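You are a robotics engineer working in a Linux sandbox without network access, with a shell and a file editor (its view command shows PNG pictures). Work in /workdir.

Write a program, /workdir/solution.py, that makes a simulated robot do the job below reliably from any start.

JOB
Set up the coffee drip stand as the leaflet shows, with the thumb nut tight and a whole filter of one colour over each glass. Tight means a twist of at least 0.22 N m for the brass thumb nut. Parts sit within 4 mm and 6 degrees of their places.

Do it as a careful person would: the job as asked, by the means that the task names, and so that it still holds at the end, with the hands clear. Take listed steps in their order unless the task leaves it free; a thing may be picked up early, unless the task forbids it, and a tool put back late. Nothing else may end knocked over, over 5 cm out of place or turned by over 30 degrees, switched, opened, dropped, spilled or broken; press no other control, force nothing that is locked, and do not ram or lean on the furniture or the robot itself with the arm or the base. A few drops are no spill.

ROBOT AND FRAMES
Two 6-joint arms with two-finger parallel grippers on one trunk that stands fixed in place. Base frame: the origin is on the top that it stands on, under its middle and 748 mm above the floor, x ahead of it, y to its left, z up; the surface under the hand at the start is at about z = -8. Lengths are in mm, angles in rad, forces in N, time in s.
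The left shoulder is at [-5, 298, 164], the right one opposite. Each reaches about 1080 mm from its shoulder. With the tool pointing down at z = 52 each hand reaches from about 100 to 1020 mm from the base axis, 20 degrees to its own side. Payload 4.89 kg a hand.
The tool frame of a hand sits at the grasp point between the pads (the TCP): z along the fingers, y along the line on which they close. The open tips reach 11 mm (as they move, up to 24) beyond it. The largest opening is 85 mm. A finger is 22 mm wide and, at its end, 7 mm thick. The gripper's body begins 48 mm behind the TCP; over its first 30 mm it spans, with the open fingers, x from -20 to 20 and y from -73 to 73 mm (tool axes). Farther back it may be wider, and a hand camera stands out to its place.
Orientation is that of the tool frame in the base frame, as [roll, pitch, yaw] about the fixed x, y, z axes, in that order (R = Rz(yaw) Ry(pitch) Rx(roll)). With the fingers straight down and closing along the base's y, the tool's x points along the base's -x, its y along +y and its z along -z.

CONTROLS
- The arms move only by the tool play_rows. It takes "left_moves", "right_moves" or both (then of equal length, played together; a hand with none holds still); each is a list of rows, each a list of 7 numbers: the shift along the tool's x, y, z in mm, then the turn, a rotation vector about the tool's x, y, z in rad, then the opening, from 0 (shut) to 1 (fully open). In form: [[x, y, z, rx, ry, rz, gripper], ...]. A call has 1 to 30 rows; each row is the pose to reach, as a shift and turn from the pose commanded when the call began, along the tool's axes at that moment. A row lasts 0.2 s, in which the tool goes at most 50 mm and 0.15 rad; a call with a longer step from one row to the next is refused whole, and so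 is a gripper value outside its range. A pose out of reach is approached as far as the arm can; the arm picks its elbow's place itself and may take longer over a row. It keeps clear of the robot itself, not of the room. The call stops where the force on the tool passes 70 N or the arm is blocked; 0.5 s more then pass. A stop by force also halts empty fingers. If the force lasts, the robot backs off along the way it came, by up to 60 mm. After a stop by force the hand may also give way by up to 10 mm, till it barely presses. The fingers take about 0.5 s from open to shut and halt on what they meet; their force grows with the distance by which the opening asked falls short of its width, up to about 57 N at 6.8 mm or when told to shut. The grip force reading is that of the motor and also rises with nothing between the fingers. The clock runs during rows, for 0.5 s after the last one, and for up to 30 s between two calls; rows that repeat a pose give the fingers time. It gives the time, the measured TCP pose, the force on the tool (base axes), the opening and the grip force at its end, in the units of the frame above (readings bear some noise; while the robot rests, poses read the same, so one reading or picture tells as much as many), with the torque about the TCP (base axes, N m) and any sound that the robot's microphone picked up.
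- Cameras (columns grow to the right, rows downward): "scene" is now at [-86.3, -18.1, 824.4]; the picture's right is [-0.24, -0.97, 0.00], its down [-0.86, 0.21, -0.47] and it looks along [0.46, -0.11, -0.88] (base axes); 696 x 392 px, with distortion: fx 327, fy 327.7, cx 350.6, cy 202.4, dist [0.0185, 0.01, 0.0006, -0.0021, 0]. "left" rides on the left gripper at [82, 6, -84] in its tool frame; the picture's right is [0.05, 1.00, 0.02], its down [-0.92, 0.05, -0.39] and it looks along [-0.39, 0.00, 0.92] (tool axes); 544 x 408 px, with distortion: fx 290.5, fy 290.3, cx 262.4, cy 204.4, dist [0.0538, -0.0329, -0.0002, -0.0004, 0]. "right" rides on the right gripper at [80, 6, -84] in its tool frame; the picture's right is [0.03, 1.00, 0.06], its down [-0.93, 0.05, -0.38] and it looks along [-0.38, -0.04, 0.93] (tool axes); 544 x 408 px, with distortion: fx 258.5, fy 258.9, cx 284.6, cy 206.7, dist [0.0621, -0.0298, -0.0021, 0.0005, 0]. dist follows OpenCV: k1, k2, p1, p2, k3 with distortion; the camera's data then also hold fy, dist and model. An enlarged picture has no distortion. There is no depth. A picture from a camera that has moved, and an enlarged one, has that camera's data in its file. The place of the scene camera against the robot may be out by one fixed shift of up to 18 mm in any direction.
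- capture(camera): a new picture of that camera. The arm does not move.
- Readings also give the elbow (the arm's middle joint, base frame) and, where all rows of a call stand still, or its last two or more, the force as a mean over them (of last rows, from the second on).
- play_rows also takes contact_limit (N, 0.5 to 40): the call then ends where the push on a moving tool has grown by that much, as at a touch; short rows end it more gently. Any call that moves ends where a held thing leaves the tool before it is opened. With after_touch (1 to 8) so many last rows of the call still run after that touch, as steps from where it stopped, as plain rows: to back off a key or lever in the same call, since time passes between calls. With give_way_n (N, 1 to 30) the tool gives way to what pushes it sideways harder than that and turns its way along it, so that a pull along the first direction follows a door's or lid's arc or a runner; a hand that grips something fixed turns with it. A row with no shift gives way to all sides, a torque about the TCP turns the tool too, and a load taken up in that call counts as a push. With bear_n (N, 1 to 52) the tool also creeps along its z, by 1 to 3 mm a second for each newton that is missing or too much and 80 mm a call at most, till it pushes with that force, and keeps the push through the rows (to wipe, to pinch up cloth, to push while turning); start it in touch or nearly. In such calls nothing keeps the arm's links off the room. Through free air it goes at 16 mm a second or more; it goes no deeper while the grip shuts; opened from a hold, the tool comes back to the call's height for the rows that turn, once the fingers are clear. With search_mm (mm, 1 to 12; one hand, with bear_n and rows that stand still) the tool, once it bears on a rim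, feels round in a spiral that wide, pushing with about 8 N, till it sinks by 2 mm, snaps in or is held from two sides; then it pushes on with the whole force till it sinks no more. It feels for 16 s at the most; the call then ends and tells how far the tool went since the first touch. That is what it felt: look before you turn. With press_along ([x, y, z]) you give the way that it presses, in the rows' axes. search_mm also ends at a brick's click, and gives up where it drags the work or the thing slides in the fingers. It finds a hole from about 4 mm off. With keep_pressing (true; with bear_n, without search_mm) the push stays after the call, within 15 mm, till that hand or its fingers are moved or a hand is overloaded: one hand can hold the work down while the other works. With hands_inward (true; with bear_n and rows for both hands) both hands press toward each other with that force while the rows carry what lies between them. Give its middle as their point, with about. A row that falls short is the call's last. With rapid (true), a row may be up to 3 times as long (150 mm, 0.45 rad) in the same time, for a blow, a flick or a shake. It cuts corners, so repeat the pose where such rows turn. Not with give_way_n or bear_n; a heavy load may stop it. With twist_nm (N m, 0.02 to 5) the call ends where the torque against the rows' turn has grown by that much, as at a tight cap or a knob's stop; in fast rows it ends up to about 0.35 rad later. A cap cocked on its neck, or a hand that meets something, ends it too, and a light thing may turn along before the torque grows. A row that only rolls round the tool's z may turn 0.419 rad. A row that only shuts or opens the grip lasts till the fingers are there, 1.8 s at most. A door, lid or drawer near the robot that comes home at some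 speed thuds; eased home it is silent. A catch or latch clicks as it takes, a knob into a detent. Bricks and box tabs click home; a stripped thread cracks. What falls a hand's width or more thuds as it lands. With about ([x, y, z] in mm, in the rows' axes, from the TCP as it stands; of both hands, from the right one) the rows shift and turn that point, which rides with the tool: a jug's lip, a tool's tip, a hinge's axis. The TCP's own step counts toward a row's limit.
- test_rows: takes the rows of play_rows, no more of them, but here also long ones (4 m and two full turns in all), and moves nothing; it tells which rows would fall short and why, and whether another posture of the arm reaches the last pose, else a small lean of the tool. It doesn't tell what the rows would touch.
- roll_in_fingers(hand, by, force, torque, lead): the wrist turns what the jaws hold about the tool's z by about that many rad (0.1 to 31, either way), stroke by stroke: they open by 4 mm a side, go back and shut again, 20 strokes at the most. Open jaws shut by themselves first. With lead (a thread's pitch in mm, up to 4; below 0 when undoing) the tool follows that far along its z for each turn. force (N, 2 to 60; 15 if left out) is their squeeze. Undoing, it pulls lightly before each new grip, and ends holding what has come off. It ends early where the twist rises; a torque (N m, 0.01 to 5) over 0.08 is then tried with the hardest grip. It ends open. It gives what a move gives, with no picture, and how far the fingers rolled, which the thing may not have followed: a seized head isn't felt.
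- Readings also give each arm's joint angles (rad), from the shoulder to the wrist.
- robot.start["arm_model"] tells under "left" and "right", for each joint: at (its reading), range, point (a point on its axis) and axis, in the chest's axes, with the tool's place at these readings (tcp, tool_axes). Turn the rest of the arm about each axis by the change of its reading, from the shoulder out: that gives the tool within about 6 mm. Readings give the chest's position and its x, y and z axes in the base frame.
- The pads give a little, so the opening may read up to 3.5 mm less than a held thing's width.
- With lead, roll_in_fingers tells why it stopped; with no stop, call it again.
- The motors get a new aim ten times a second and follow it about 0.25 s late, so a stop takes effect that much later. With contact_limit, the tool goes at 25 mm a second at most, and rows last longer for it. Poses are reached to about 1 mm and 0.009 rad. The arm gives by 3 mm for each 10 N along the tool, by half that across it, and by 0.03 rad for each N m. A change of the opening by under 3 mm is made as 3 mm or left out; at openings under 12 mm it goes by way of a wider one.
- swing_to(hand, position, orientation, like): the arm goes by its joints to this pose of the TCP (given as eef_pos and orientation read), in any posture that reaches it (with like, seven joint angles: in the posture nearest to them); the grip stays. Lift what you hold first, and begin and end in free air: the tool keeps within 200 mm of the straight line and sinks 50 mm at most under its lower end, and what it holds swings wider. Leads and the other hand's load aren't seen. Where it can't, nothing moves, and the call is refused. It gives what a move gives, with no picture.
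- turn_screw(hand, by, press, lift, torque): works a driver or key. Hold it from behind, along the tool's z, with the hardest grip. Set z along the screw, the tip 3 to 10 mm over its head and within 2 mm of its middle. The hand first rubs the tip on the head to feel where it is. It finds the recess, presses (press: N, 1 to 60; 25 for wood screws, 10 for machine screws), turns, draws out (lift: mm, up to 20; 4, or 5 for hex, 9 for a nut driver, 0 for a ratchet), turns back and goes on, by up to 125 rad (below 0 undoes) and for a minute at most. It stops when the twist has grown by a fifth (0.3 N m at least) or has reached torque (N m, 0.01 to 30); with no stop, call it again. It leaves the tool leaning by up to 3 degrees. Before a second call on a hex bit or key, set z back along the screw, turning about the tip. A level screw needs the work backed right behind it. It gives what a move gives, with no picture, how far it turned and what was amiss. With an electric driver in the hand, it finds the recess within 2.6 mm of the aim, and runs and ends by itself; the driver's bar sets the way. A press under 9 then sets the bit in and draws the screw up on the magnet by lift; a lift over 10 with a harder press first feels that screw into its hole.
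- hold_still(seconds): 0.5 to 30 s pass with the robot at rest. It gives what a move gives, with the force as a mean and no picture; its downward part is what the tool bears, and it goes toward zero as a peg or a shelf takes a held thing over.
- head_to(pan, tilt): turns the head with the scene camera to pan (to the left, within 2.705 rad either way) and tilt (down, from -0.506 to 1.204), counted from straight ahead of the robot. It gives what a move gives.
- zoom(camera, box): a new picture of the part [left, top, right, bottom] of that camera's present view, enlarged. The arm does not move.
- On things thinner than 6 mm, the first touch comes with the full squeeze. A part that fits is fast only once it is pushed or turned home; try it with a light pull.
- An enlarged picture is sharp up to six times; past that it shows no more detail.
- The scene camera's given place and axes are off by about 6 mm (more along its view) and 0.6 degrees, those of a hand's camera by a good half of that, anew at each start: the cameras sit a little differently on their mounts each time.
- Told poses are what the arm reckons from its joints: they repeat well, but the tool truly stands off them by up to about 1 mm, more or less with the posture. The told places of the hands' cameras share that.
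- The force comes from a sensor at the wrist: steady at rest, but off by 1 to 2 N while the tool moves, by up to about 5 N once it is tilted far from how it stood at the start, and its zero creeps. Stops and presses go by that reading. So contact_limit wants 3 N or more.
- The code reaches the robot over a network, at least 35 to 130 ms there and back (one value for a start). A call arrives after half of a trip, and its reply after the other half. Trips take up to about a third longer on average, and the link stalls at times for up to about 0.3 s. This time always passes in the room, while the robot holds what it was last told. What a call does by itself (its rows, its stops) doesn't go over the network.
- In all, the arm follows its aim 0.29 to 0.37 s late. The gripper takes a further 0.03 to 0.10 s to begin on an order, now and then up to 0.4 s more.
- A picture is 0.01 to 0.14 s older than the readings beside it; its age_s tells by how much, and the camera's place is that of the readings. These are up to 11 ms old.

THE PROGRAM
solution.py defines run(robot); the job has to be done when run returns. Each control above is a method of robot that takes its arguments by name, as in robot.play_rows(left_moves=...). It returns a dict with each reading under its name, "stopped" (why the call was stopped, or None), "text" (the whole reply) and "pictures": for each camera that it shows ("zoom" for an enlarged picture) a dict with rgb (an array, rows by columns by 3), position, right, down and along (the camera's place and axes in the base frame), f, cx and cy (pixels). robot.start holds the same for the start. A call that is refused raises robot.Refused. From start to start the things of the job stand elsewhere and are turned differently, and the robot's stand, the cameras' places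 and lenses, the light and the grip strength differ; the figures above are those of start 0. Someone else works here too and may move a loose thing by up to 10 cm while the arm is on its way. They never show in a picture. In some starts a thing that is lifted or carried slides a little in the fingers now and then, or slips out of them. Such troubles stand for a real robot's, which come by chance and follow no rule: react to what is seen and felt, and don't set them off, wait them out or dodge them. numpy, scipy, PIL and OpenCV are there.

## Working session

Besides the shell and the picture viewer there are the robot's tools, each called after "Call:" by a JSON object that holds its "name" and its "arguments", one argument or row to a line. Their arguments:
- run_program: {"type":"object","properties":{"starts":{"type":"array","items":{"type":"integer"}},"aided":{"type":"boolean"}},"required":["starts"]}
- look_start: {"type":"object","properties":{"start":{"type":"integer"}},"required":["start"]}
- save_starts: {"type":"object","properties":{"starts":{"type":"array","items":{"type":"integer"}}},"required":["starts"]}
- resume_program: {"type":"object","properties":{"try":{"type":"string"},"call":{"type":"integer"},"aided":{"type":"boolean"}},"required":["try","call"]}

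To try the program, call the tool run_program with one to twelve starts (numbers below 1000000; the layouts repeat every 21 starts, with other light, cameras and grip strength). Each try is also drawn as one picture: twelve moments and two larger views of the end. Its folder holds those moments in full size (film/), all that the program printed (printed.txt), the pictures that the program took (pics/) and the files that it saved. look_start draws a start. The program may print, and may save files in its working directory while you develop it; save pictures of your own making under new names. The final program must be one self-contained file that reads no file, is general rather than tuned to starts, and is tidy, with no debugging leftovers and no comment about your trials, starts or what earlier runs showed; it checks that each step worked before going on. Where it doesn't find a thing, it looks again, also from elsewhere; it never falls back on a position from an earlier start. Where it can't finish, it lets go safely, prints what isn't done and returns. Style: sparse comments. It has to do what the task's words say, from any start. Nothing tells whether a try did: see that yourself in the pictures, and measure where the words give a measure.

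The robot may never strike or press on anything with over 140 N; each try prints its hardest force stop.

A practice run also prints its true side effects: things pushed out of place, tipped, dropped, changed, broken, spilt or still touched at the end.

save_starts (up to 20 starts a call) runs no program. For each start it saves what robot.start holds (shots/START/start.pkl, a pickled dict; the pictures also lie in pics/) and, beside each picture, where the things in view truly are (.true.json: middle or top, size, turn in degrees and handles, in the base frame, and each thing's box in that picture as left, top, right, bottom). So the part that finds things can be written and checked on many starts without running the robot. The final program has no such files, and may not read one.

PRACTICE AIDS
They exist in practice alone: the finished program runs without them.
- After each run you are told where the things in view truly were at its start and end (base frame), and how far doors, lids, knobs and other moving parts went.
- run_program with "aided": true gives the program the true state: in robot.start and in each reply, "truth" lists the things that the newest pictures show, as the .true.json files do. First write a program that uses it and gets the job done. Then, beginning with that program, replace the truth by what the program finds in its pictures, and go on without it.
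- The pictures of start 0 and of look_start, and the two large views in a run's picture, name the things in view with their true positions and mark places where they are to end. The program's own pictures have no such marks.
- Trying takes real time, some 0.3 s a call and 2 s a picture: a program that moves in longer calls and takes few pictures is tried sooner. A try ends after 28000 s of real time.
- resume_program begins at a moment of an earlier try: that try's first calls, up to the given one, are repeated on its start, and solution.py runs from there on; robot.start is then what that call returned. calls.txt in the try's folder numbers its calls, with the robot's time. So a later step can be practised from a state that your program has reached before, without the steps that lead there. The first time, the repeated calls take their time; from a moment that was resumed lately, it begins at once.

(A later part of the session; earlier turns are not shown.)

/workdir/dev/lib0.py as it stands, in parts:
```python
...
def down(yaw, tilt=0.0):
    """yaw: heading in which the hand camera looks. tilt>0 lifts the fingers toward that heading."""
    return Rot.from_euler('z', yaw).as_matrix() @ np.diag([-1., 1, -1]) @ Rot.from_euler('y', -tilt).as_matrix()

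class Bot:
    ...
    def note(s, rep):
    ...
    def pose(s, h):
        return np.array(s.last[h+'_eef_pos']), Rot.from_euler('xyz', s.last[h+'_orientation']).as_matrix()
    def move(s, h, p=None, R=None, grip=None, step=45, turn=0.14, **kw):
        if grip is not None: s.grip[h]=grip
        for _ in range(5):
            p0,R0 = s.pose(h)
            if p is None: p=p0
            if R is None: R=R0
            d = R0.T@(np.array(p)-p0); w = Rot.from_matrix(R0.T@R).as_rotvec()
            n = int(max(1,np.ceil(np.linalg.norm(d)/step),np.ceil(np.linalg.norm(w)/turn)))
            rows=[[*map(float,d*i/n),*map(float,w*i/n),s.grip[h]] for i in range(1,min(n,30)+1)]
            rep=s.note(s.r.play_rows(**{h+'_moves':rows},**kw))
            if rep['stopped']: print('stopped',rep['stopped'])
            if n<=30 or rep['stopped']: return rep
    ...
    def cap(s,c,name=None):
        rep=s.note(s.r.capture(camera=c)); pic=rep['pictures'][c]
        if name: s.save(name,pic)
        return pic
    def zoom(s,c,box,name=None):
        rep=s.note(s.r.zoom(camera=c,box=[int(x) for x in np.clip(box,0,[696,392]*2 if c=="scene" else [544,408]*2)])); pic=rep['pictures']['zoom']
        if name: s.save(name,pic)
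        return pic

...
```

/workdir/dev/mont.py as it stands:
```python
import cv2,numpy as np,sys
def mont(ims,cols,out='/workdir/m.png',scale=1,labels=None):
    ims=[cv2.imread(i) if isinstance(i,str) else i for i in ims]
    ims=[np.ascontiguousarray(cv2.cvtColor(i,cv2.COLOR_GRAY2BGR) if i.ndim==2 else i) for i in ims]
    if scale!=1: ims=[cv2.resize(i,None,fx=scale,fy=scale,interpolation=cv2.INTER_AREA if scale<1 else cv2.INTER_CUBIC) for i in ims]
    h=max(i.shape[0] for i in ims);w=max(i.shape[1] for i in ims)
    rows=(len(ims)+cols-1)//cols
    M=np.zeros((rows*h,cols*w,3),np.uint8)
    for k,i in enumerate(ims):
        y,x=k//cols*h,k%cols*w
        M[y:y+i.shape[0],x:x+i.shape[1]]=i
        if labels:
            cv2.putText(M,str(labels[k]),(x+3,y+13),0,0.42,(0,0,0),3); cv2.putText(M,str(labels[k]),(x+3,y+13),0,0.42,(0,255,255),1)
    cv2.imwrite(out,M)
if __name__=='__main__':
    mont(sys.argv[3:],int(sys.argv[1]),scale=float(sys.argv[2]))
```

```bash
cd /workdir; python3 - <<'E'
import pickle,re,sys
sys.path.insert(0,'dev')
from lib0 import *
def ik(p,R,sg=-1,foot=np.array([60,420,164.])):
    z=R[:,2]; W=p-242*z-foot; r=np.hypot(*W[:2])
    if r<134: return None
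    a=np.arctan2(W[1],W[0])-sg*np.arcsin(134/r)
    e=np.array([np.cos(a),np.sin(a),0]); n=np.array([-e[1],e[0],0])
    u=np.cross(z,n); u/=np.linalg.norm(u); w=W-100*u
    h,v=w@e,w[2]; d=np.hypot(h,v)
    c=(d*d-425**2-392**2)/(2*425*392); q4=np.arccos(np.clip(c,-1,1)); q2=np.arctan2(h,v)-np.arctan2(392*np.sin(q4),425+392*np.cos(q4))
    cam=p+R@[85,0,-100]-foot; t=p-foot
    return 'wr r %.0f w1 (%.0f %.0f) q2 %.2f q4 %.2f tw %.2f cam(%.0f %.0f %.0f) tcp(%.0f %.0f %.0f) W(%.0f %.0f)'%(r,h,v,q2,q4,np.arctan2(np.cross(u,-R[:,0])@-z,u@-R[:,0]),cam@e,cam@n,cam[2],t@e,t@n,t[2],W@e,W[2])
res=pickle.load(open('runs/008_start0/res.pkl','rb'))
for hd,tilt,z,rep in res:
    m=re.search(r'\(row (\d+): ([^;]*)',rep['text'])
    r=400-10*int(m[1]) if m else 100
    print(hd,tilt,z,r,m[2][-18:] if m else rep['text'][:40], ik(np.array([60+r,420,z]),down(hd,tilt)))
E
```

```text
0.5 0 30 240 t the robot's body wr r 240 w1 (99 108) q2 -0.43 q4 2.79 tw -0.09 cam(114 -126 -34) tcp(199 -134 -134) W(199 108)
0.5 0 130 200 t the robot's body wr r 200 w1 (48 208) q2 -0.93 q4 2.62 tw -0.23 cam(66 -114 66) tcp(148 -134 -34) W(148 208)
0.5 0.3 30 320 t the robot's body wr r 260 w1 (127 68) q2 -0.09 q4 2.80 tw 0.09 cam(183 -138 -64) tcp(293 -128 -134) W(222 97)
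0.5 0.3 130 240 t the robot's body wr r 181 w1 (25 168) q2 -1.02 q4 2.73 tw -0.14 cam(82 -128 36) tcp(192 -144 -34) W(121 197)
0.5 0.6 30 370 t the robot's body wr r 259 w1 (138 10) q2 0.33 q4 2.81 tw 0.18 cam(231 -132 -99) tcp(355 -105 -134) W(221 66)
0.5 0.6 130 330 t the robot's body wr r 220 w1 (92 110) q2 -0.47 q4 2.80 tw 0.12 cam(184 -133 1) tcp(310 -114 -34) W(175 166)
0.5 -0.3 30 180 t the robot's body wr r 245 w1 (110 126) q2 -0.46 q4 2.74 tw -0.21 cam(85 -107 -13) tcp(135 -118 -134) W(205 97)
0.5 -0.3 130 150 t the robot's body wr r 216 w1 (73 225) q2 -0.83 q4 2.56 tw -0.32 cam(52 -94 87) tcp(101 -111 -34) W(169 197)
0.5 -0.6 30 140 t the robot's body wr r 268 w1 (149 121) q2 -0.28 q4 2.68 tw -0.22 cam(87 -94 -3) tcp(100 -97 -134) W(232 66)
0.5 -0.6 130 140 t the robot's body wr r 268 w1 (149 221) q2 -0.53 q4 2.48 tw -0.22 cam(87 -94 97) tcp(100 -97 -34) W(232 166)
2.0 0 30 240 t the robot's body wr r 240 w1 (99 108) q2 -0.43 q4 2.79 tw 1.41 cam(185 -218 -34) tcp(199 -134 -134) W(199 108)
2.0 0 130 200 t the robot's body wr r 200 w1 (48 208) q2 -0.93 q4 2.62 tw 1.27 cam(123 -215 66) tcp(148 -134 -34) W(148 208)
2.0 0.3 30 210 t the robot's body wr r 248 w1 (109 101) q2 -0.35 q4 2.78 tw 1.70 cam(214 -173 -64) tcp(200 -63 -134) W(209 97)
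2.0 0.3 130 150 t the robot's body wr r 191 w1 (36 197) q2 -0.98 q4 2.65 tw 1.57 cam(136 -173 36) tcp(136 -62 -34) W(136 197)
2.0 0.6 30 160 t the robot's body wr r 250 w1 (114 91) q2 -0.27 q4 2.79 tw 2.03 cam(207 -125 -99) tcp(160 -7 -134) W(211 66)
2.0 0.6 130 130 t the robot's body wr r 224 w1 (83 190) q2 -0.75 q4 2.63 tw 2.02 cam(176 -125 1) tcp(130 -7 -34) W(180 166)
2.0 -0.3 30 260 t the robot's body wr r 239 w1 (99 110) q2 -0.44 q4 2.79 tw 1.11 cam(146 -245 -13) tcp(168 -199 -134) W(198 97)
2.0 -0.3 130 240 t the robot's body wr r 220 w1 (76 213) q2 -0.81 q4 2.59 tw 1.03 cam(113 -241 87) tcp(139 -196 -34) W(175 197)
2.0 -0.6 30 260 t the robot's body wr r 238 w1 (106 107) q2 -0.39 q4 2.78 tw 0.76 cam(98 -247 -3) tcp(107 -237 -134) W(197 66)
2.0 -0.6 130 260 t the robot's body wr r 238 w1 (106 207) q2 -0.68 q4 2.57 tw 0.76 cam(98 -247 97) tcp(107 -237 -34) W(197 166)
-1.0 0 30 240 t the robot's body wr r 240 w1 (99 108) q2 -0.43 q4 2.79 tw -1.59 cam(201 -49 -34) tcp(199 -134 -134) W(199 108)
-1.0 0 130 200 t the robot's body wr r 200 w1 (48 208) q2 -0.93 q4 2.62 tw -1.73 cam(162 -50 66) tcp(148 -134 -34) W(148 208)
-1.0 0.3 30 270 t the robot's body wr r 239 w1 (98 106) q2 -0.42 q4 2.80 tw -1.86 cam(209 -96 -64) tcp(178 -203 -134) W(198 97)
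-1.0 0.3 130 240 t the robot's body wr r 210 w1 (63 209) q2 -0.87 q4 2.61 tw -2.00 cam(178 -98 36) tcp(133 -200 -34) W(162 197)
-1.0 0.6 30 290 t the robot's body wr r 245 w1 (110 97) q2 -0.32 q4 2.79 tw -2.15 cam(200 -143 -99) tcp(140 -254 -134) W(205 66)
-1.0 0.6 130 270 t the robot's body wr r 227 w1 (90 201) q2 -0.73 q4 2.60 tw -2.25 cam(178 -142 1) tcp(108 -248 -34) W(184 166)
-1.0 -0.3 30 200 t the robot's body wr r 246 w1 (107 105) q2 -0.38 q4 2.78 tw -1.32 cam(177 -14 -13) tcp(189 -65 -134) W(206 97)
-1.0 -0.3 130 160 t the robot's body wr r 208 w1 (59 202) q2 -0.88 q4 2.63 tw -1.40 cam(138 -12 87) tcp(147 -63 -34) W(159 197)
-1.0 -0.6 30 140 t the robot's body wr r 243 w1 (107 96) q2 -0.33 q4 2.80 tw -1.01 cam(133 -1 -3) tcp(139 -13 -134) W(202 66)
-1.0 -0.6 130 130 t the robot's body wr r 234 w1 (96 196) q2 -0.70 q4 2.61 tw -1.01 cam(123 -0 97) tcp(129 -12 -34) W(192 166)
3.0 0 30 240 t the robot's body wr r 240 w1 (99 108) q2 -0.43 q4 2.79 tw 2.41 cam(262 -191 -34) tcp(199 -134 -134) W(199 108)
3.0 0 130 190 t the robot's body wr r 190 w1 (35 208) q2 -1.00 q4 2.63 tw 2.22 cam(186 -202 66) tcp(135 -134 -34) W(135 208)
3.0 0.3 30 160 t the robot's body wr r 231 w1 (91 120) q2 -0.52 q4 2.78 tw 2.45 cam(218 -160 -64) tcp(134 -87 -134) W(188 97)
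3.0 0.3 130 160 t the robot's body wr r 231 w1 (91 220) q2 -0.75 q4 2.56 tw 2.45 cam(218 -160 36) tcp(134 -87 -34) W(188 197)
3.0 0.6 30 100 every row is in reach wr r 236 w1 (106 113) q2 -0.42 q4 2.77 tw 2.57 cam(186 -128 -99) tcp(87 -50 -134) W(194 66)
3.0 0.6 130 120 t the robot's body wr r 256 w1 (131 214) q2 -0.59 q4 2.52 tw 2.61 cam(210 -128 1) tcp(107 -55 -34) W(218 166)
3.0 -0.3 30 320 t the robot's body wr r 249 w1 (113 75) q2 -0.18 q4 2.82 tw 2.42 cam(301 -218 -13) tcp(263 -183 -134) W(210 97)
3.0 -0.3 130 260 t the robot's body wr r 189 w1 (35 180) q2 -0.98 q4 2.70 tw 2.18 cam(203 -236 87) tcp(174 -193 -34) W(134 197)
3.0 -0.6 30 390 t the robot's body wr r 255 w1 (128 22) q2 0.24 q4 2.83 tw 2.47 cam(325 -239 -3) tcp(316 -229 -134) W(217 66)
3.0 -0.6 130 350 t the robot's body wr r 216 w1 (77 127) q2 -0.63 q4 2.79 tw 2.33 cam(262 -252 97) tcp(254 -241 -34) W(169 166)
```

```bash
cd /workdir/dev
cat > ex4.py <<'E'

def ext(w): return 10+np.sqrt(57.15**2-(w/2-5)**2)-43.1
def run(robot):
    b=Bot(robot); T=dict(b.truth); s=278/260; z0=-8
    B=np.array([446,-154,z0]); yaw=np.radians(97); ex=np.array([np.cos(yaw),np.sin(yaw),0])
    gl=min(('glass0','glass1'),key=lambda k:-T[k]['centre'][1])
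    def rep(tag,h,r=None):
        r=r or b.last
        extra={k:v for k,v in r.items() if not k.startswith(('left_','right_','chest','head','left joints','right joints')) and k not in('text','truth','pictures','t','stopped')}
        print(tag,r['t'],r[h+'_eef_pos'],r[h+'_finger_gap'],r[h+'_finger_force'],r[h+'_force'],r[h+'_wrist_torque'],(r['stopped'] or '')[:90],extra)
    def tr(n):
        b.cap('scene'); t=b.truth[n]; print('   truth',n,t['centre'],t['yaw'],t['tilt'],t['foot_top_z'],{k:v for k,v in t.items() if k not in('name','centre','yaw','tilt','foot_top_z','size')})
    def pp(h,n,tag,w,op,dep,y0,tgt,y1,zrim,zseat,search=False):
        c=np.array(T[n]['centre']); z=T[n]['foot_top_z'][1]-dep+ext(w); off=z-T[n]['foot_top_z'][0]
        b.move(h,[c[0],c[1],200],down(y0),grip=op/85)
        b.move(h,[c[0],c[1],z+15],down(y0))
        b.move(h,[c[0],c[1],z],down(y0),contact_limit=6)
        b.move(h,grip=(w-4)/85); rep(tag+' grip',h)
        zh=max(z0+zrim*s+off+25,200)
        b.move(h,[c[0],c[1],zh+30],down(y0))
        b.move(h,[tgt[0],tgt[1],zh+30],down(y1))
        b.move(h,[tgt[0],tgt[1],z0+zrim*s+off+25],down(y1))
        b.zoom(h,[60,50,480,365],tag+'_hover')
        b.move(h,[tgt[0],tgt[1],z0+zrim*s+off+6],down(y1)); rep(tag+' above',h)
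        b.move(h,[tgt[0],tgt[1],z0+zseat*s+off-6],down(y1),contact_limit=4,step=2.5); rep(tag+' touch',h)
        print('   foot nominal z',(b.last[h+'_eef_pos'][2]-off-z0)/s)
        if search:
            b.note(robot.play_rows(**{h+'_moves':[[0,0,0,0,0,0,b.grip[h]]]*5},bear_n=8,search_mm=3)); rep(tag+' search',h)
            print('   foot nominal z',(b.last[h+'_eef_pos'][2]-off-z0)/s)
        if tag=='nut': return
        b.move(h,grip=min(op,w+8)/85)
        b.move(h,[tgt[0],tgt[1],zh+10],down(y1))
        b.zoom(h,[60,20,480,335],tag+'_done')
        tr(n if tag!='gla' else 'phin stand base')
    W=B-78*s*ex
    pp('left',gl,'gla',60,76,25,0,W,yaw-np.pi,18,8)
    pp('left','filter bridge','bri',48,60,10,np.radians(5),B,yaw-np.pi,136,110,True)
    b.move('left',[350,250,330],down(0))
    b.move('right',[400,-500,330],down(0.3))
    b.move('right',[330,-100,330],down(0.78))
    b.move('left',[400,600,330],down(0))
    pp('right','brass thumb nut','nut',32,44,11,0.78,B,0.5,136,128,True)
    tr('brass thumb nut')
    for i in range(5):
        r=b.note(robot.roll_in_fingers(hand='right',by=12,force=15,torque=0.3,lead=1.5)); rep('roll','right',r)
        tr('brass thumb nut'); tr('phin stand base')
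        if r['stopped']: break
E
sed -i "s/if rep\['stopped'\]: print('stopped',rep\['stopped'\])/if rep['stopped'] and 'as much as' not in rep['stopped']: print('stopped',rep['stopped'])/" lib0.py
cat lib0.py ex4.py > ../solution.py
```

```text
(no output)
```

Call:
{"name": "run_program", "arguments": {
  "starts": [0],
  "aided": true
}}

```text
start 0: the program ran to its end; ended at 134 s after 48 calls; force stops 0; side effects: the hand isn't clear of phs base; picture: runs/009_start0/film.png
truly, at the start (base frame, mm): phin stand base middle [446.0, -154.0, 65.0], turned 97.0 degrees; filter bridge middle [234.0, -168.0, -1.0], turned 5.0 degrees; green phin saucer middle [340.0, -410.0, 6.0], turned -168.0 degrees; green phin chamber middle [306.0, -593.0, 23.0], turned 66.0 degrees; green phin press middle [423.0, -604.0, 11.0], turned 12.0 degrees; green phin lid middle [269.0, -466.0, 11.0], turned -96.0 degrees; tasting glass middle [361.0, -537.0, 37.0], turned 62.0 degrees; red phin saucer middle [271.0, 55.0, 6.0], turned -168.0 degrees; red phin chamber middle [303.0, 224.0, 23.0], turned -124.0 degrees; red phin press middle [332.0, 137.0, 11.0], turned 25.0 degrees; red phin lid middle [226.0, 139.0, 11.0], turned 67.0 degrees; tasting glass middle [200.0, 223.0, 37.0], turned -42.0 degrees; brass thumb nut middle [242.0, 265.0, 5.0], turned -167.0 degrees; drip stand leaflet middle [627.0, -90.0, 125.0], turned -84.0 degrees; yellow t-shirt middle [596.0, 345.0, 39.0], its own corners (two of the hem, then the upper outer ends) [[673.0, 304.0, -6.0], [641.0, 362.0, -7.0], [566.0, 454.0, -7.0], [672.0, 386.0, -7.0]], the middle of its top edge [596.0, 401.0, 64.0], 12% lying open
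truly, at the end (base frame, mm): phin stand base middle [444.0, -151.0, 65.0], turned 97.0 degrees; filter bridge middle [445.0, -150.0, 119.0], turned -83.0 degrees; green phin saucer middle [340.0, -410.0, 6.0], turned -168.0 degrees; green phin press middle [423.0, -604.0, 11.0], turned 12.0 degrees; green phin lid middle [269.0, -466.0, 11.0], turned -96.0 degrees; tasting glass middle [361.0, -537.0, 37.0], turned 62.0 degrees; red phin saucer middle [271.0, 55.0, 6.0], turned -168.0 degrees; red phin chamber middle [303.0, 224.0, 23.0], turned -124.0 degrees; red phin press middle [332.0, 137.0, 11.0], turned 25.0 degrees; red phin lid middle [226.0, 139.0, 11.0], turned 67.0 degrees; tasting glass middle [455.0, -235.0, 51.0], turned -125.0 degrees; brass thumb nut middle [242.0, 265.0, 5.0], turned -167.0 degrees; drip stand leaflet middle [627.0, -90.0, 125.0], turned -84.0 degrees; slate parts tray middle [264.0, 155.0, -2.0], turned -72.0 degrees; navy parts tray middle [338.0, -531.0, -2.0], turned -72.0 degrees; yellow t-shirt middle [596.0, 345.0, 39.0], its own corners (two of the hem, then the upper outer ends) [[673.0, 304.0, -6.0], [641.0, 362.0, -7.0], [566.0, 454.0, -7.0], [672.0, 386.0, -7.0]], the middle of its top edge [596.0, 401.0, 64.0], 12% lying open
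gla grip 6.7 [200.4, 222.7, 70.6] 60.0 26.8 [-0.2, 0.1, 0.5] [0.01, -0.02, 0.0]  {}
gla above 14.1 [456.5, -237.0, 91.4] 60.0 26.9 [0.2, -0.2, -1.9] [0.02, 0.02, 0.01]  {}
gla touch 15.8 [456.4, -237.2, 84.8] 60.0 26.9 [0.1, -0.5, 0.4] [0.08, 0.0, 0.01] stopped in row 6 (left hand): the force on the tool changed by as much as was asked; the c {'stopped in row 6 (left hand)': "the force on the tool changed by as much as was asked; the commanded pose now lies on the row's line, as far along as the tool got"}
   foot nominal z 17.30977826818142
   truth phin stand base [446.0, -154.0, 65.0] 97.0 0 [-8.0, 138.0] {}
bri grip 26.0 [234.6, -167.9, 15.5] 47.3 22.2 [0.3, -0.6, 0.2] [0.07, 0.17, -0.02]  {}
bri above 33.0 [445.9, -154.4, 167.0] 47.3 21.6 [0.6, -0.4, -1.2] [0.04, 0.09, 0.02]  {}
bri touch 36.7 [446.0, -153.5, 135.6] 47.3 21.8 [0.9, -0.3, -1.7] [0.04, 0.14, 0.02] stopped in row 15 (left hand): the force on the tool changed by as much as was asked; the  {'stopped in row 15 (left hand)': "the force on the tool changed by as much as was asked; the commanded pose now lies on the row's line, as far along as the tool got"}
   foot nominal z 112.0439246062953
bri search 54.1 [444.2, -149.8, 134.4] 47.3 21.8 [2.2, -2.7, 7.7] [-0.41, 0.08, 0.09]  {'the left tool went since the first touch': [-1.8, 4.0, -0.9]}
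   foot nominal z 110.92162244802194
   truth filter bridge [444.0, -150.0, 119.0] -83.0 0 [112.0, 125.0] {}
nut grip 74.8 [254.1, 216.3, 196.0] 28.3 0.1 [-0.1, 0.2, 0.3] [-0.04, -0.01, 0.01]  {}
nut above 80.6 [446.2, -153.9, 172.5] 28.3 0.1 [-0.3, 0.0, 0.3] [-0.01, -0.02, 0.02]  {}
nut touch 83.2 [446.6, -154.1, 151.5] 28.3 0.1 [-0.3, -0.1, 0.3] [0.01, -0.03, -0.01]  {}
   foot nominal z 122.06776311665529
nut search 100.7 [445.6, -151.0, 149.2] 28.3 0.0 [-4.1, -2.4, 9.7] [0.07, 0.03, 0.04]  {'the right tool went since the first touch': [-1.2, 3.0, 0.0]}
   foot nominal z 119.91668397996463
   truth brass thumb nut [242.0, 265.0, 5.0] -167.0 0 [-4.0, 13.0] {}
roll 134.0 [445.3, -150.6, 150.0] 14.4 0.0 [-0.2, -0.3, 0.4] [0.03, -0.02, -0.02] the twist at the wrist rose to the torque asked for {'fingers rolled': 2.827, 'strokes': 5}
   truth brass thumb nut [242.0, 265.0, 5.0] -167.0 0 [-4.0, 13.0] {}
   truth phin stand base [444.0, -151.0, 65.0] 97.0 0 [-8.0, 138.0] {}
```

```bash
cd /workdir; cat runs/009_start0/printed.txt | cut -c1-420 | head -22
```

```text
gla grip 6.7 [200.4, 222.7, 70.6] 60.0 26.8 [-0.2, 0.1, 0.5] [0.01, -0.02, 0.0]  {}
gla above 14.1 [456.5, -237.0, 91.4] 60.0 26.9 [0.2, -0.2, -1.9] [0.02, 0.02, 0.01]  {}
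gla touch 15.8 [456.4, -237.2, 84.8] 60.0 26.9 [0.1, -0.5, 0.4] [0.08, 0.0, 0.01] stopped in row 6 (left hand): the force on the tool changed by as much as was asked; the c {'stopped in row 6 (left hand)': "the force on the tool changed by as much as was asked; the commanded pose now lies on the row's line, as far along as the tool got"}
   foot nominal z 17.30977826818142
   truth phin stand base [446.0, -154.0, 65.0] 97.0 0 [-8.0, 138.0] {}
bri grip 26.0 [234.6, -167.9, 15.5] 47.3 22.2 [0.3, -0.6, 0.2] [0.07, 0.17, -0.02]  {}
bri above 33.0 [445.9, -154.4, 167.0] 47.3 21.6 [0.6, -0.4, -1.2] [0.04, 0.09, 0.02]  {}
bri touch 36.7 [446.0, -153.5, 135.6] 47.3 21.8 [0.9, -0.3, -1.7] [0.04, 0.14, 0.02] stopped in row 15 (left hand): the force on the tool changed by as much as was asked; the  {'stopped in row 15 (left hand)': "the force on the tool changed by as much as was asked; the commanded pose now lies on the row's line, as far along as the tool got"}
   foot nominal z 112.0439246062953
bri search 54.1 [444.2, -149.8, 134.4] 47.3 21.8 [2.2, -2.7, 7.7] [-0.41, 0.08, 0.09]  {'the left tool went since the first touch': [-1.8, 4.0, -0.9]}
   foot nominal z 110.92162244802194
   truth filter bridge [444.0, -150.0, 119.0] -83.0 0 [112.0, 125.0] {}
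nut grip 74.8 [254.1, 216.3, 196.0] 28.3 0.1 [-0.1, 0.2, 0.3] [-0.04, -0.01, 0.01]  {}
nut above 80.6 [446.2, -153.9, 172.5] 28.3 0.1 [-0.3, 0.0, 0.3] [-0.01, -0.02, 0.02]  {}
nut touch 83.2 [446.6, -154.1, 151.5] 28.3 0.1 [-0.3, -0.1, 0.3] [0.01, -0.03, -0.01]  {}
   foot nominal z 122.06776311665529
nut search 100.7 [445.6, -151.0, 149.2] 28.3 0.0 [-4.1, -2.4, 9.7] [0.07, 0.03, 0.04]  {'the right tool went since the first touch': [-1.2, 3.0, 0.0]}
   foot nominal z 119.91668397996463
   truth brass thumb nut [242.0, 265.0, 5.0] -167.0 0 [-4.0, 13.0] {}
roll 134.0 [445.3, -150.6, 150.0] 14.4 0.0 [-0.2, -0.3, 0.4] [0.03, -0.02, -0.02] the twist at the wrist rose to the torque asked for {'fingers rolled': 2.827, 'strokes': 5}
   truth brass thumb nut [242.0, 265.0, 5.0] -167.0 0 [-4.0, 13.0] {}
   truth phin stand base [444.0, -151.0, 65.0] 97.0 0 [-8.0, 138.0] {}
```

```bash
cd /workdir/runs/009_start0; python3 ../../dev/mont.py 2 1 gla_hover.png gla_done.png bri_hover.png bri_done.png; cat calls.txt | tr '\n' ';' | sed 's/ s play_rows//g'
```

```text
1 2.8;2 4.1;3 5.5;4 6.7;5 8.3;6 11.6;7 13.0;8 13.1 s zoom;9 14.1;10 15.8;11 17.0;12 18.4;13 18.5 s zoom;14 18.6 s capture;15 21.8;16 23.4;17 24.8;18 26.0;19 27.8;20 30.9;21 31.9;22 32.0 s zoom;23 33.0;24 36.7;25 54.1;26 56.1;27 57.4;28 57.5 s zoom;29 57.7 s capture;30 60.9;31 63.8;32 66.6;33 69.0;34 71.6;35 72.6;36 73.5;37 74.8;38 75.7;39 78.5;40 79.5;41 79.6 s zoom;42 80.6;43 83.2;44 100.7;45 100.9 s capture;46 134.0 s roll_in_fingers;47 134.1 s capture;48 134.2 s capture;
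```

View /workdir/m.png

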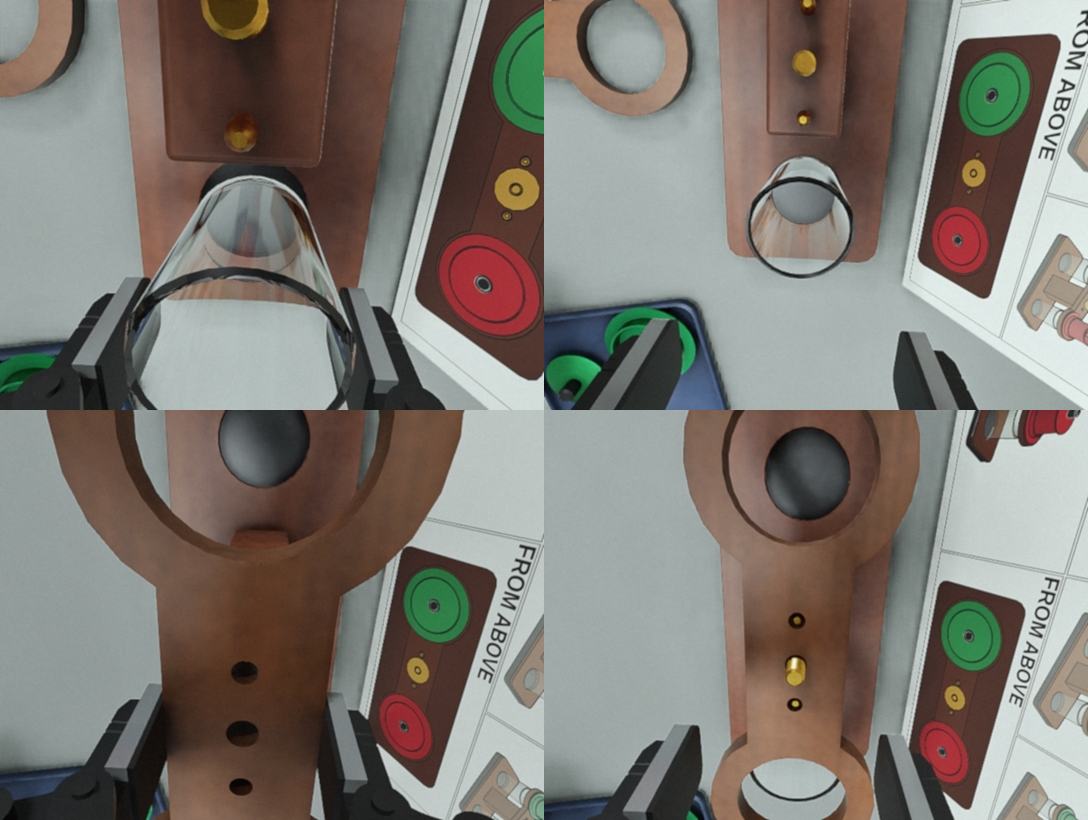

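```bash
cd /workdir/dev; python3 - <<'E'
s=open('ex4.py').read()
s=s.replace("b=Bot(robot); T=dict(b.truth)","b=Bot(robot); b.note(robot.hold_still(seconds=0.5)); b.move('left',[450,350,330],down(0)); b.cap('scene'); b.cap('left'); T=dict(b.truth)")
s=s.replace("B=np.array([446,-154,z0])","B=np.array([444.3,-150.6,z0])")
s=s.replace("    gl=min(('glass0','glass1'),key=lambda k:-T[k]['centre'][1])\n","")
s=s.replace("search=False):","search=False,ti=0):").replace("down(y0)","down(y0,ti)").replace("down(y1)","down(y1,ti)")
s=s.replace("'left joints',","'left joints','stopped in',")
s=s[:s.index("    W=B-78")]+'''    W=B-78*s*ex
    pp('left','brass thumb nut','nut',32,44,10,-1.2,B,-1.2,136,128,False,-0.2)
    b.zoom('left',[160,130,380,295],'nut_on'); tr('brass thumb nut')
    b.move('left',grip=46/85); tr('brass thumb nut')
    b.move('left',B+[0,0,190],down(-1.0)); b.zoom('left',[160,130,380,295],'nut_free'); tr('brass thumb nut')
    z=b.truth['brass thumb nut']['foot_top_z'][1]-11+ext(32)
    b.move('left',[B[0],B[1],z],down(-1.0))
    for i in range(8):
        t0=time.time()
        r=b.note(robot.roll_in_fingers(hand='left',by=6.28 if i<2 else 20,force=15,torque=0.3,lead=1.5)); rep('roll','left',r); print(time.time()-t0)
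        b.zoom('left',[160,130,380,295],f'nut_{i}')
        tr('brass thumb nut'); tr('phin stand base')
        if r['stopped']: break
    b.grip['left']=0.55
    b.move('left',B+[0,0,230],b.pose('left')[1])
    b.move('left',B+[0,0,230],down(-0.8))
    t=b.truth['phin stand base']; yaw=np.radians(t['yaw']); W=np.array(t['centre'])-78*s*np.array([np.cos(yaw),np.sin(yaw),0])
    pp('left','red phin saucer','sau',63,76,9,0,W,0,122,116)
    pp('left','red phin chamber','cha',54,70,20,0,W,0,134,118)
    pp('left','red phin press','pre',14,30,12,0,W,0,174,125)
    pp('left','red phin lid','lid',15,30,12,-1.2,W,0,174,160)
'''
open('ex5.py','w').write(s)
E
cat lib0.py ex5.py > ../solution.py
```

```text
(no output)
```

Call:
{"name": "resume_program", "arguments": {
  "try": "runs/009_start0",
  "call": 29,
  "aided": true
}}

```text
start 0: the program ran to its end; ended at 343 s after 96 calls; force stops 0; side effects: none; picture: runs/010_start0/film.png
truly, at the start (base frame, mm): phin stand base middle [446.0, -154.0, 65.0], turned 97.0 degrees; filter bridge middle [234.0, -168.0, -1.0], turned 5.0 degrees; green phin saucer middle [340.0, -410.0, 6.0], turned -168.0 degrees; green phin chamber middle [306.0, -593.0, 23.0], turned 66.0 degrees; green phin press middle [423.0, -604.0, 11.0], turned 12.0 degrees; green phin lid middle [269.0, -466.0, 11.0], turned -96.0 degrees; tasting glass middle [361.0, -537.0, 37.0], turned 62.0 degrees; red phin saucer middle [271.0, 55.0, 6.0], turned -168.0 degrees; red phin chamber middle [303.0, 224.0, 23.0], turned -124.0 degrees; red phin press middle [332.0, 137.0, 11.0], turned 25.0 degrees; red phin lid middle [226.0, 139.0, 11.0], turned 67.0 degrees; tasting glass middle [200.0, 223.0, 37.0], turned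 -42.0 degrees; brass thumb nut middle [242.0, 265.0, 5.0], turned -167.0 degrees; drip stand leaflet middle [627.0, -90.0, 125.0], turned -84.0 degrees; yellow t-shirt middle [596.0, 345.0, 39.0], its own corners (two of the hem, then the upper outer ends) [[673.0, 304.0, -6.0], [641.0, 362.0, -7.0], [566.0, 454.0, -7.0], [672.0, 386.0, -7.0]], the middle of its top edge [596.0, 401.0, 64.0], 12% lying open
truly, at the end (base frame, mm): phin stand base middle [443.0, -149.0, 65.0], turned 97.0 degrees; filter bridge middle [443.0, -149.0, 119.0], turned -83.0 degrees; green phin saucer middle [340.0, -410.0, 6.0], turned -168.0 degrees; green phin chamber middle [306.0, -593.0, 23.0], turned 66.0 degrees; green phin press middle [423.0, -604.0, 11.0], turned 12.0 degrees; green phin lid middle [269.0, -466.0, 11.0], turned -96.0 degrees; tasting glass middle [361.0, -537.0, 37.0], turned 62.0 degrees; red phin saucer middle [452.0, -231.0, 128.0], turned -168.0 degrees; red phin chamber middle [453.0, -232.0, 154.0], turned -124.0 degrees; red phin press middle [453.0, -233.0, 158.0], turned 25.0 degrees; red phin lid middle [453.0, -232.0, 189.0], turned 135.0 degrees; tasting glass middle [454.0, -233.0, 51.0], turned -125.0 degrees; brass thumb nut middle [443.0, -149.0, 134.0], turned 52.0 degrees; drip stand leaflet middle [627.0, -90.0, 125.0], turned -84.0 degrees; navy parts tray middle [338.0, -531.0, -2.0], turned -72.0 degrees
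97.0 0 [-8.0, 138.0] {}
roll 212.6 [443.7, -149.8, 156.9] 44.9 0.1 [0.1, -0.4, -0.2] [0.05, 0.01, 0.0]  {'fingers rolled': 18.151, 'strokes': 7}
68.84722256660461
   truth brass thumb nut [444.0, -150.0, 136.0] -129.0 0 [127.0, 144.0] {}
   truth phin stand base [444.0, -150.0, 65.0] 97.0 0 [-8.0, 138.0] {}
roll 262.2 [443.4, -149.0, 154.5] 44.9 0.1 [0.3, 0.0, -0.9] [-0.01, 0.04, 0.0] the twist at the wrist rose to the torque asked for {'fingers rolled': 8.43, 'strokes': 5}
54.34230279922485
   truth brass thumb nut [443.0, -149.0, 134.0] 52.0 0 [125.0, 142.0] {}
   truth phin stand base [443.0, -149.0, 65.0] 97.0 0 [-8.0, 138.0] {}
sau grip 273.2 [271.5, 54.9, 24.7] 62.4 20.9 [0.1, -0.6, 0.5] [0.06, 0.03, 0.01]  {}
sau above 279.7 [453.3, -231.3, 157.4] 62.4 20.4 [0.4, -1.4, 0.4] [0.19, 0.05, 0.02]  {}
sau touch 281.6 [453.7, -231.3, 147.9] 62.4 20.7 [0.7, -0.3, -0.2] [0.01, 0.04, 0.02] stopped in row 6 (left hand): the force on the tool changed by as much as was asked; the c {}
   foot nominal z 119.11862907705002
   truth red phin saucer [452.0, -231.0, 128.0] -168.0 0 [119.0, 138.0] {}
cha grip 291.5 [303.4, 223.4, 49.9] 53.5 22.0 [-1.4, -0.1, 3.2] [0.03, -0.01, 0.0]  {}
cha above 298.6 [453.0, -231.5, 194.8] 53.5 22.2 [0.3, -0.4, -0.7] [0.04, 0.05, 0.01]  {}
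cha touch 301.0 [453.5, -231.7, 180.7] 53.5 22.1 [0.2, -0.3, -0.2] [0.02, 0.01, 0.03] stopped in row 9 (left hand): the force on the tool changed by as much as was asked; the c {}
   foot nominal z 126.30965612611435
   truth red phin chamber [453.0, -232.0, 154.0] -123.0 0 [127.0, 181.0] {}
pre grip 310.3 [332.3, 136.6, 37.3] 13.7 18.2 [0.1, 0.1, 0.5] [0.0, 0.02, 0.0]  {}
pre above 317.1 [453.5, -232.0, 224.9] 13.7 18.4 [0.5, 0.1, -0.1] [-0.02, 0.08, 0.01]  {}
pre touch 321.5 [453.6, -232.2, 184.4] 13.7 18.2 [1.0, -0.5, 1.5] [0.04, 0.09, 0.01] stopped in row 19 (left hand): the force on the tool changed by as much as was asked; the  {}
   foot nominal z 141.58309946107755
   truth red phin press [453.0, -233.0, 158.0] 25.0 0 [143.0, 172.0] {}
lid grip 331.3 [225.8, 139.1, 37.8] 14.9 23.5 [0.5, -0.9, 0.1] [0.11, 0.05, 0.02]  {}
lid above 338.1 [453.7, -231.4, 225.8] 14.9 23.4 [0.0, -0.6, 0.0] [0.08, 0.0, 0.0]  {}
lid touch 340.2 [453.0, -232.4, 215.8] 14.9 23.3 [-0.1, -0.8, 1.2] [0.12, -0.04, 0.02] stopped in row 7 (left hand): the force on the tool changed by as much as was asked; the c {}
   foot nominal z 170.03317906739883
   truth red phin lid [453.0, -232.0, 189.0] 135.0 0 [174.0, 204.0] {}
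```

```bash
cd /workdir; ls runs
```

```text
002_start1
004_start0
005_start0
006_start0
007_start0
008_start0
009_start0
010_start0
```

```bash
cd /workdir/runs/010_start0; head -16 printed.txt | cut -c1-200; python3 ../../dev/mont.py 4 0.7 nut_on.png nut_free.png nut_1.png nut_3.png sau_hover.png cha_hover.png pre_hover.png lid_hover.png sau_done.png cha_done.png pre_done.png lid_done.png
```

```text
nut grip 69.0 [242.7, 265.6, 25.5] 31.7 22.1 [0.4, 0.2, 0.3] [-0.03, 0.04, 0.04]  {}
nut above 75.8 [444.3, -151.4, 173.6] 31.7 22.1 [0.3, 0.1, -1.1] [0.0, 0.05, 0.05]  {}
nut touch 77.5 [444.9, -151.0, 166.5] 31.7 22.2 [0.3, -0.1, -0.4] [-0.01, 0.05, 0.03] stopped in row 5 (left hand): the force on the tool changed by as much as was asked; the c {}
   foot nominal z 135.1612882965114
   truth brass thumb nut [444.0, -151.0, 146.0] -168.0 2 [137.0, 155.0] {}
   truth brass thumb nut [444.0, -151.0, 142.0] -169.0 0 [134.0, 151.0] {}
   truth brass thumb nut [444.0, -151.0, 142.0] -169.0 0 [134.0, 151.0] {}
roll 111.7 [444.4, -150.5, 162.0] 44.9 0.0 [0.8, -0.5, 0.7] [0.07, 0.13, -0.01]  {'fingers rolled': 6.283, 'strokes': 4}
29.330077409744263
   truth brass thumb nut [444.0, -150.0, 141.0] -169.0 0 [132.0, 149.0] {}
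   truth phin stand base [444.0, -150.0, 65.0] 97.0 0 [-8.0, 138.0] {}
roll 143.0 [444.1, -149.8, 160.8] 44.9 0.0 [0.2, -0.1, -0.2] [0.02, 0.03, 0.0]  {'fingers rolled': 6.283, 'strokes': 4}
30.93711805343628
   truth brass thumb nut [444.0, -150.0, 140.0] -168.0 0 [131.0, 148.0] {}
   truth phin stand base [444.0, -150.0, 65.0] 97.0 0 [-8.0, 138.0] {}
roll 212.6 [443.7, -149.8, 156.9] 44.9 0.1 [0.1, -0.4, -0.2] [0.05, 0.01, 0.0]  {'fingers rolled': 18.151, 'strokes': 7}
```

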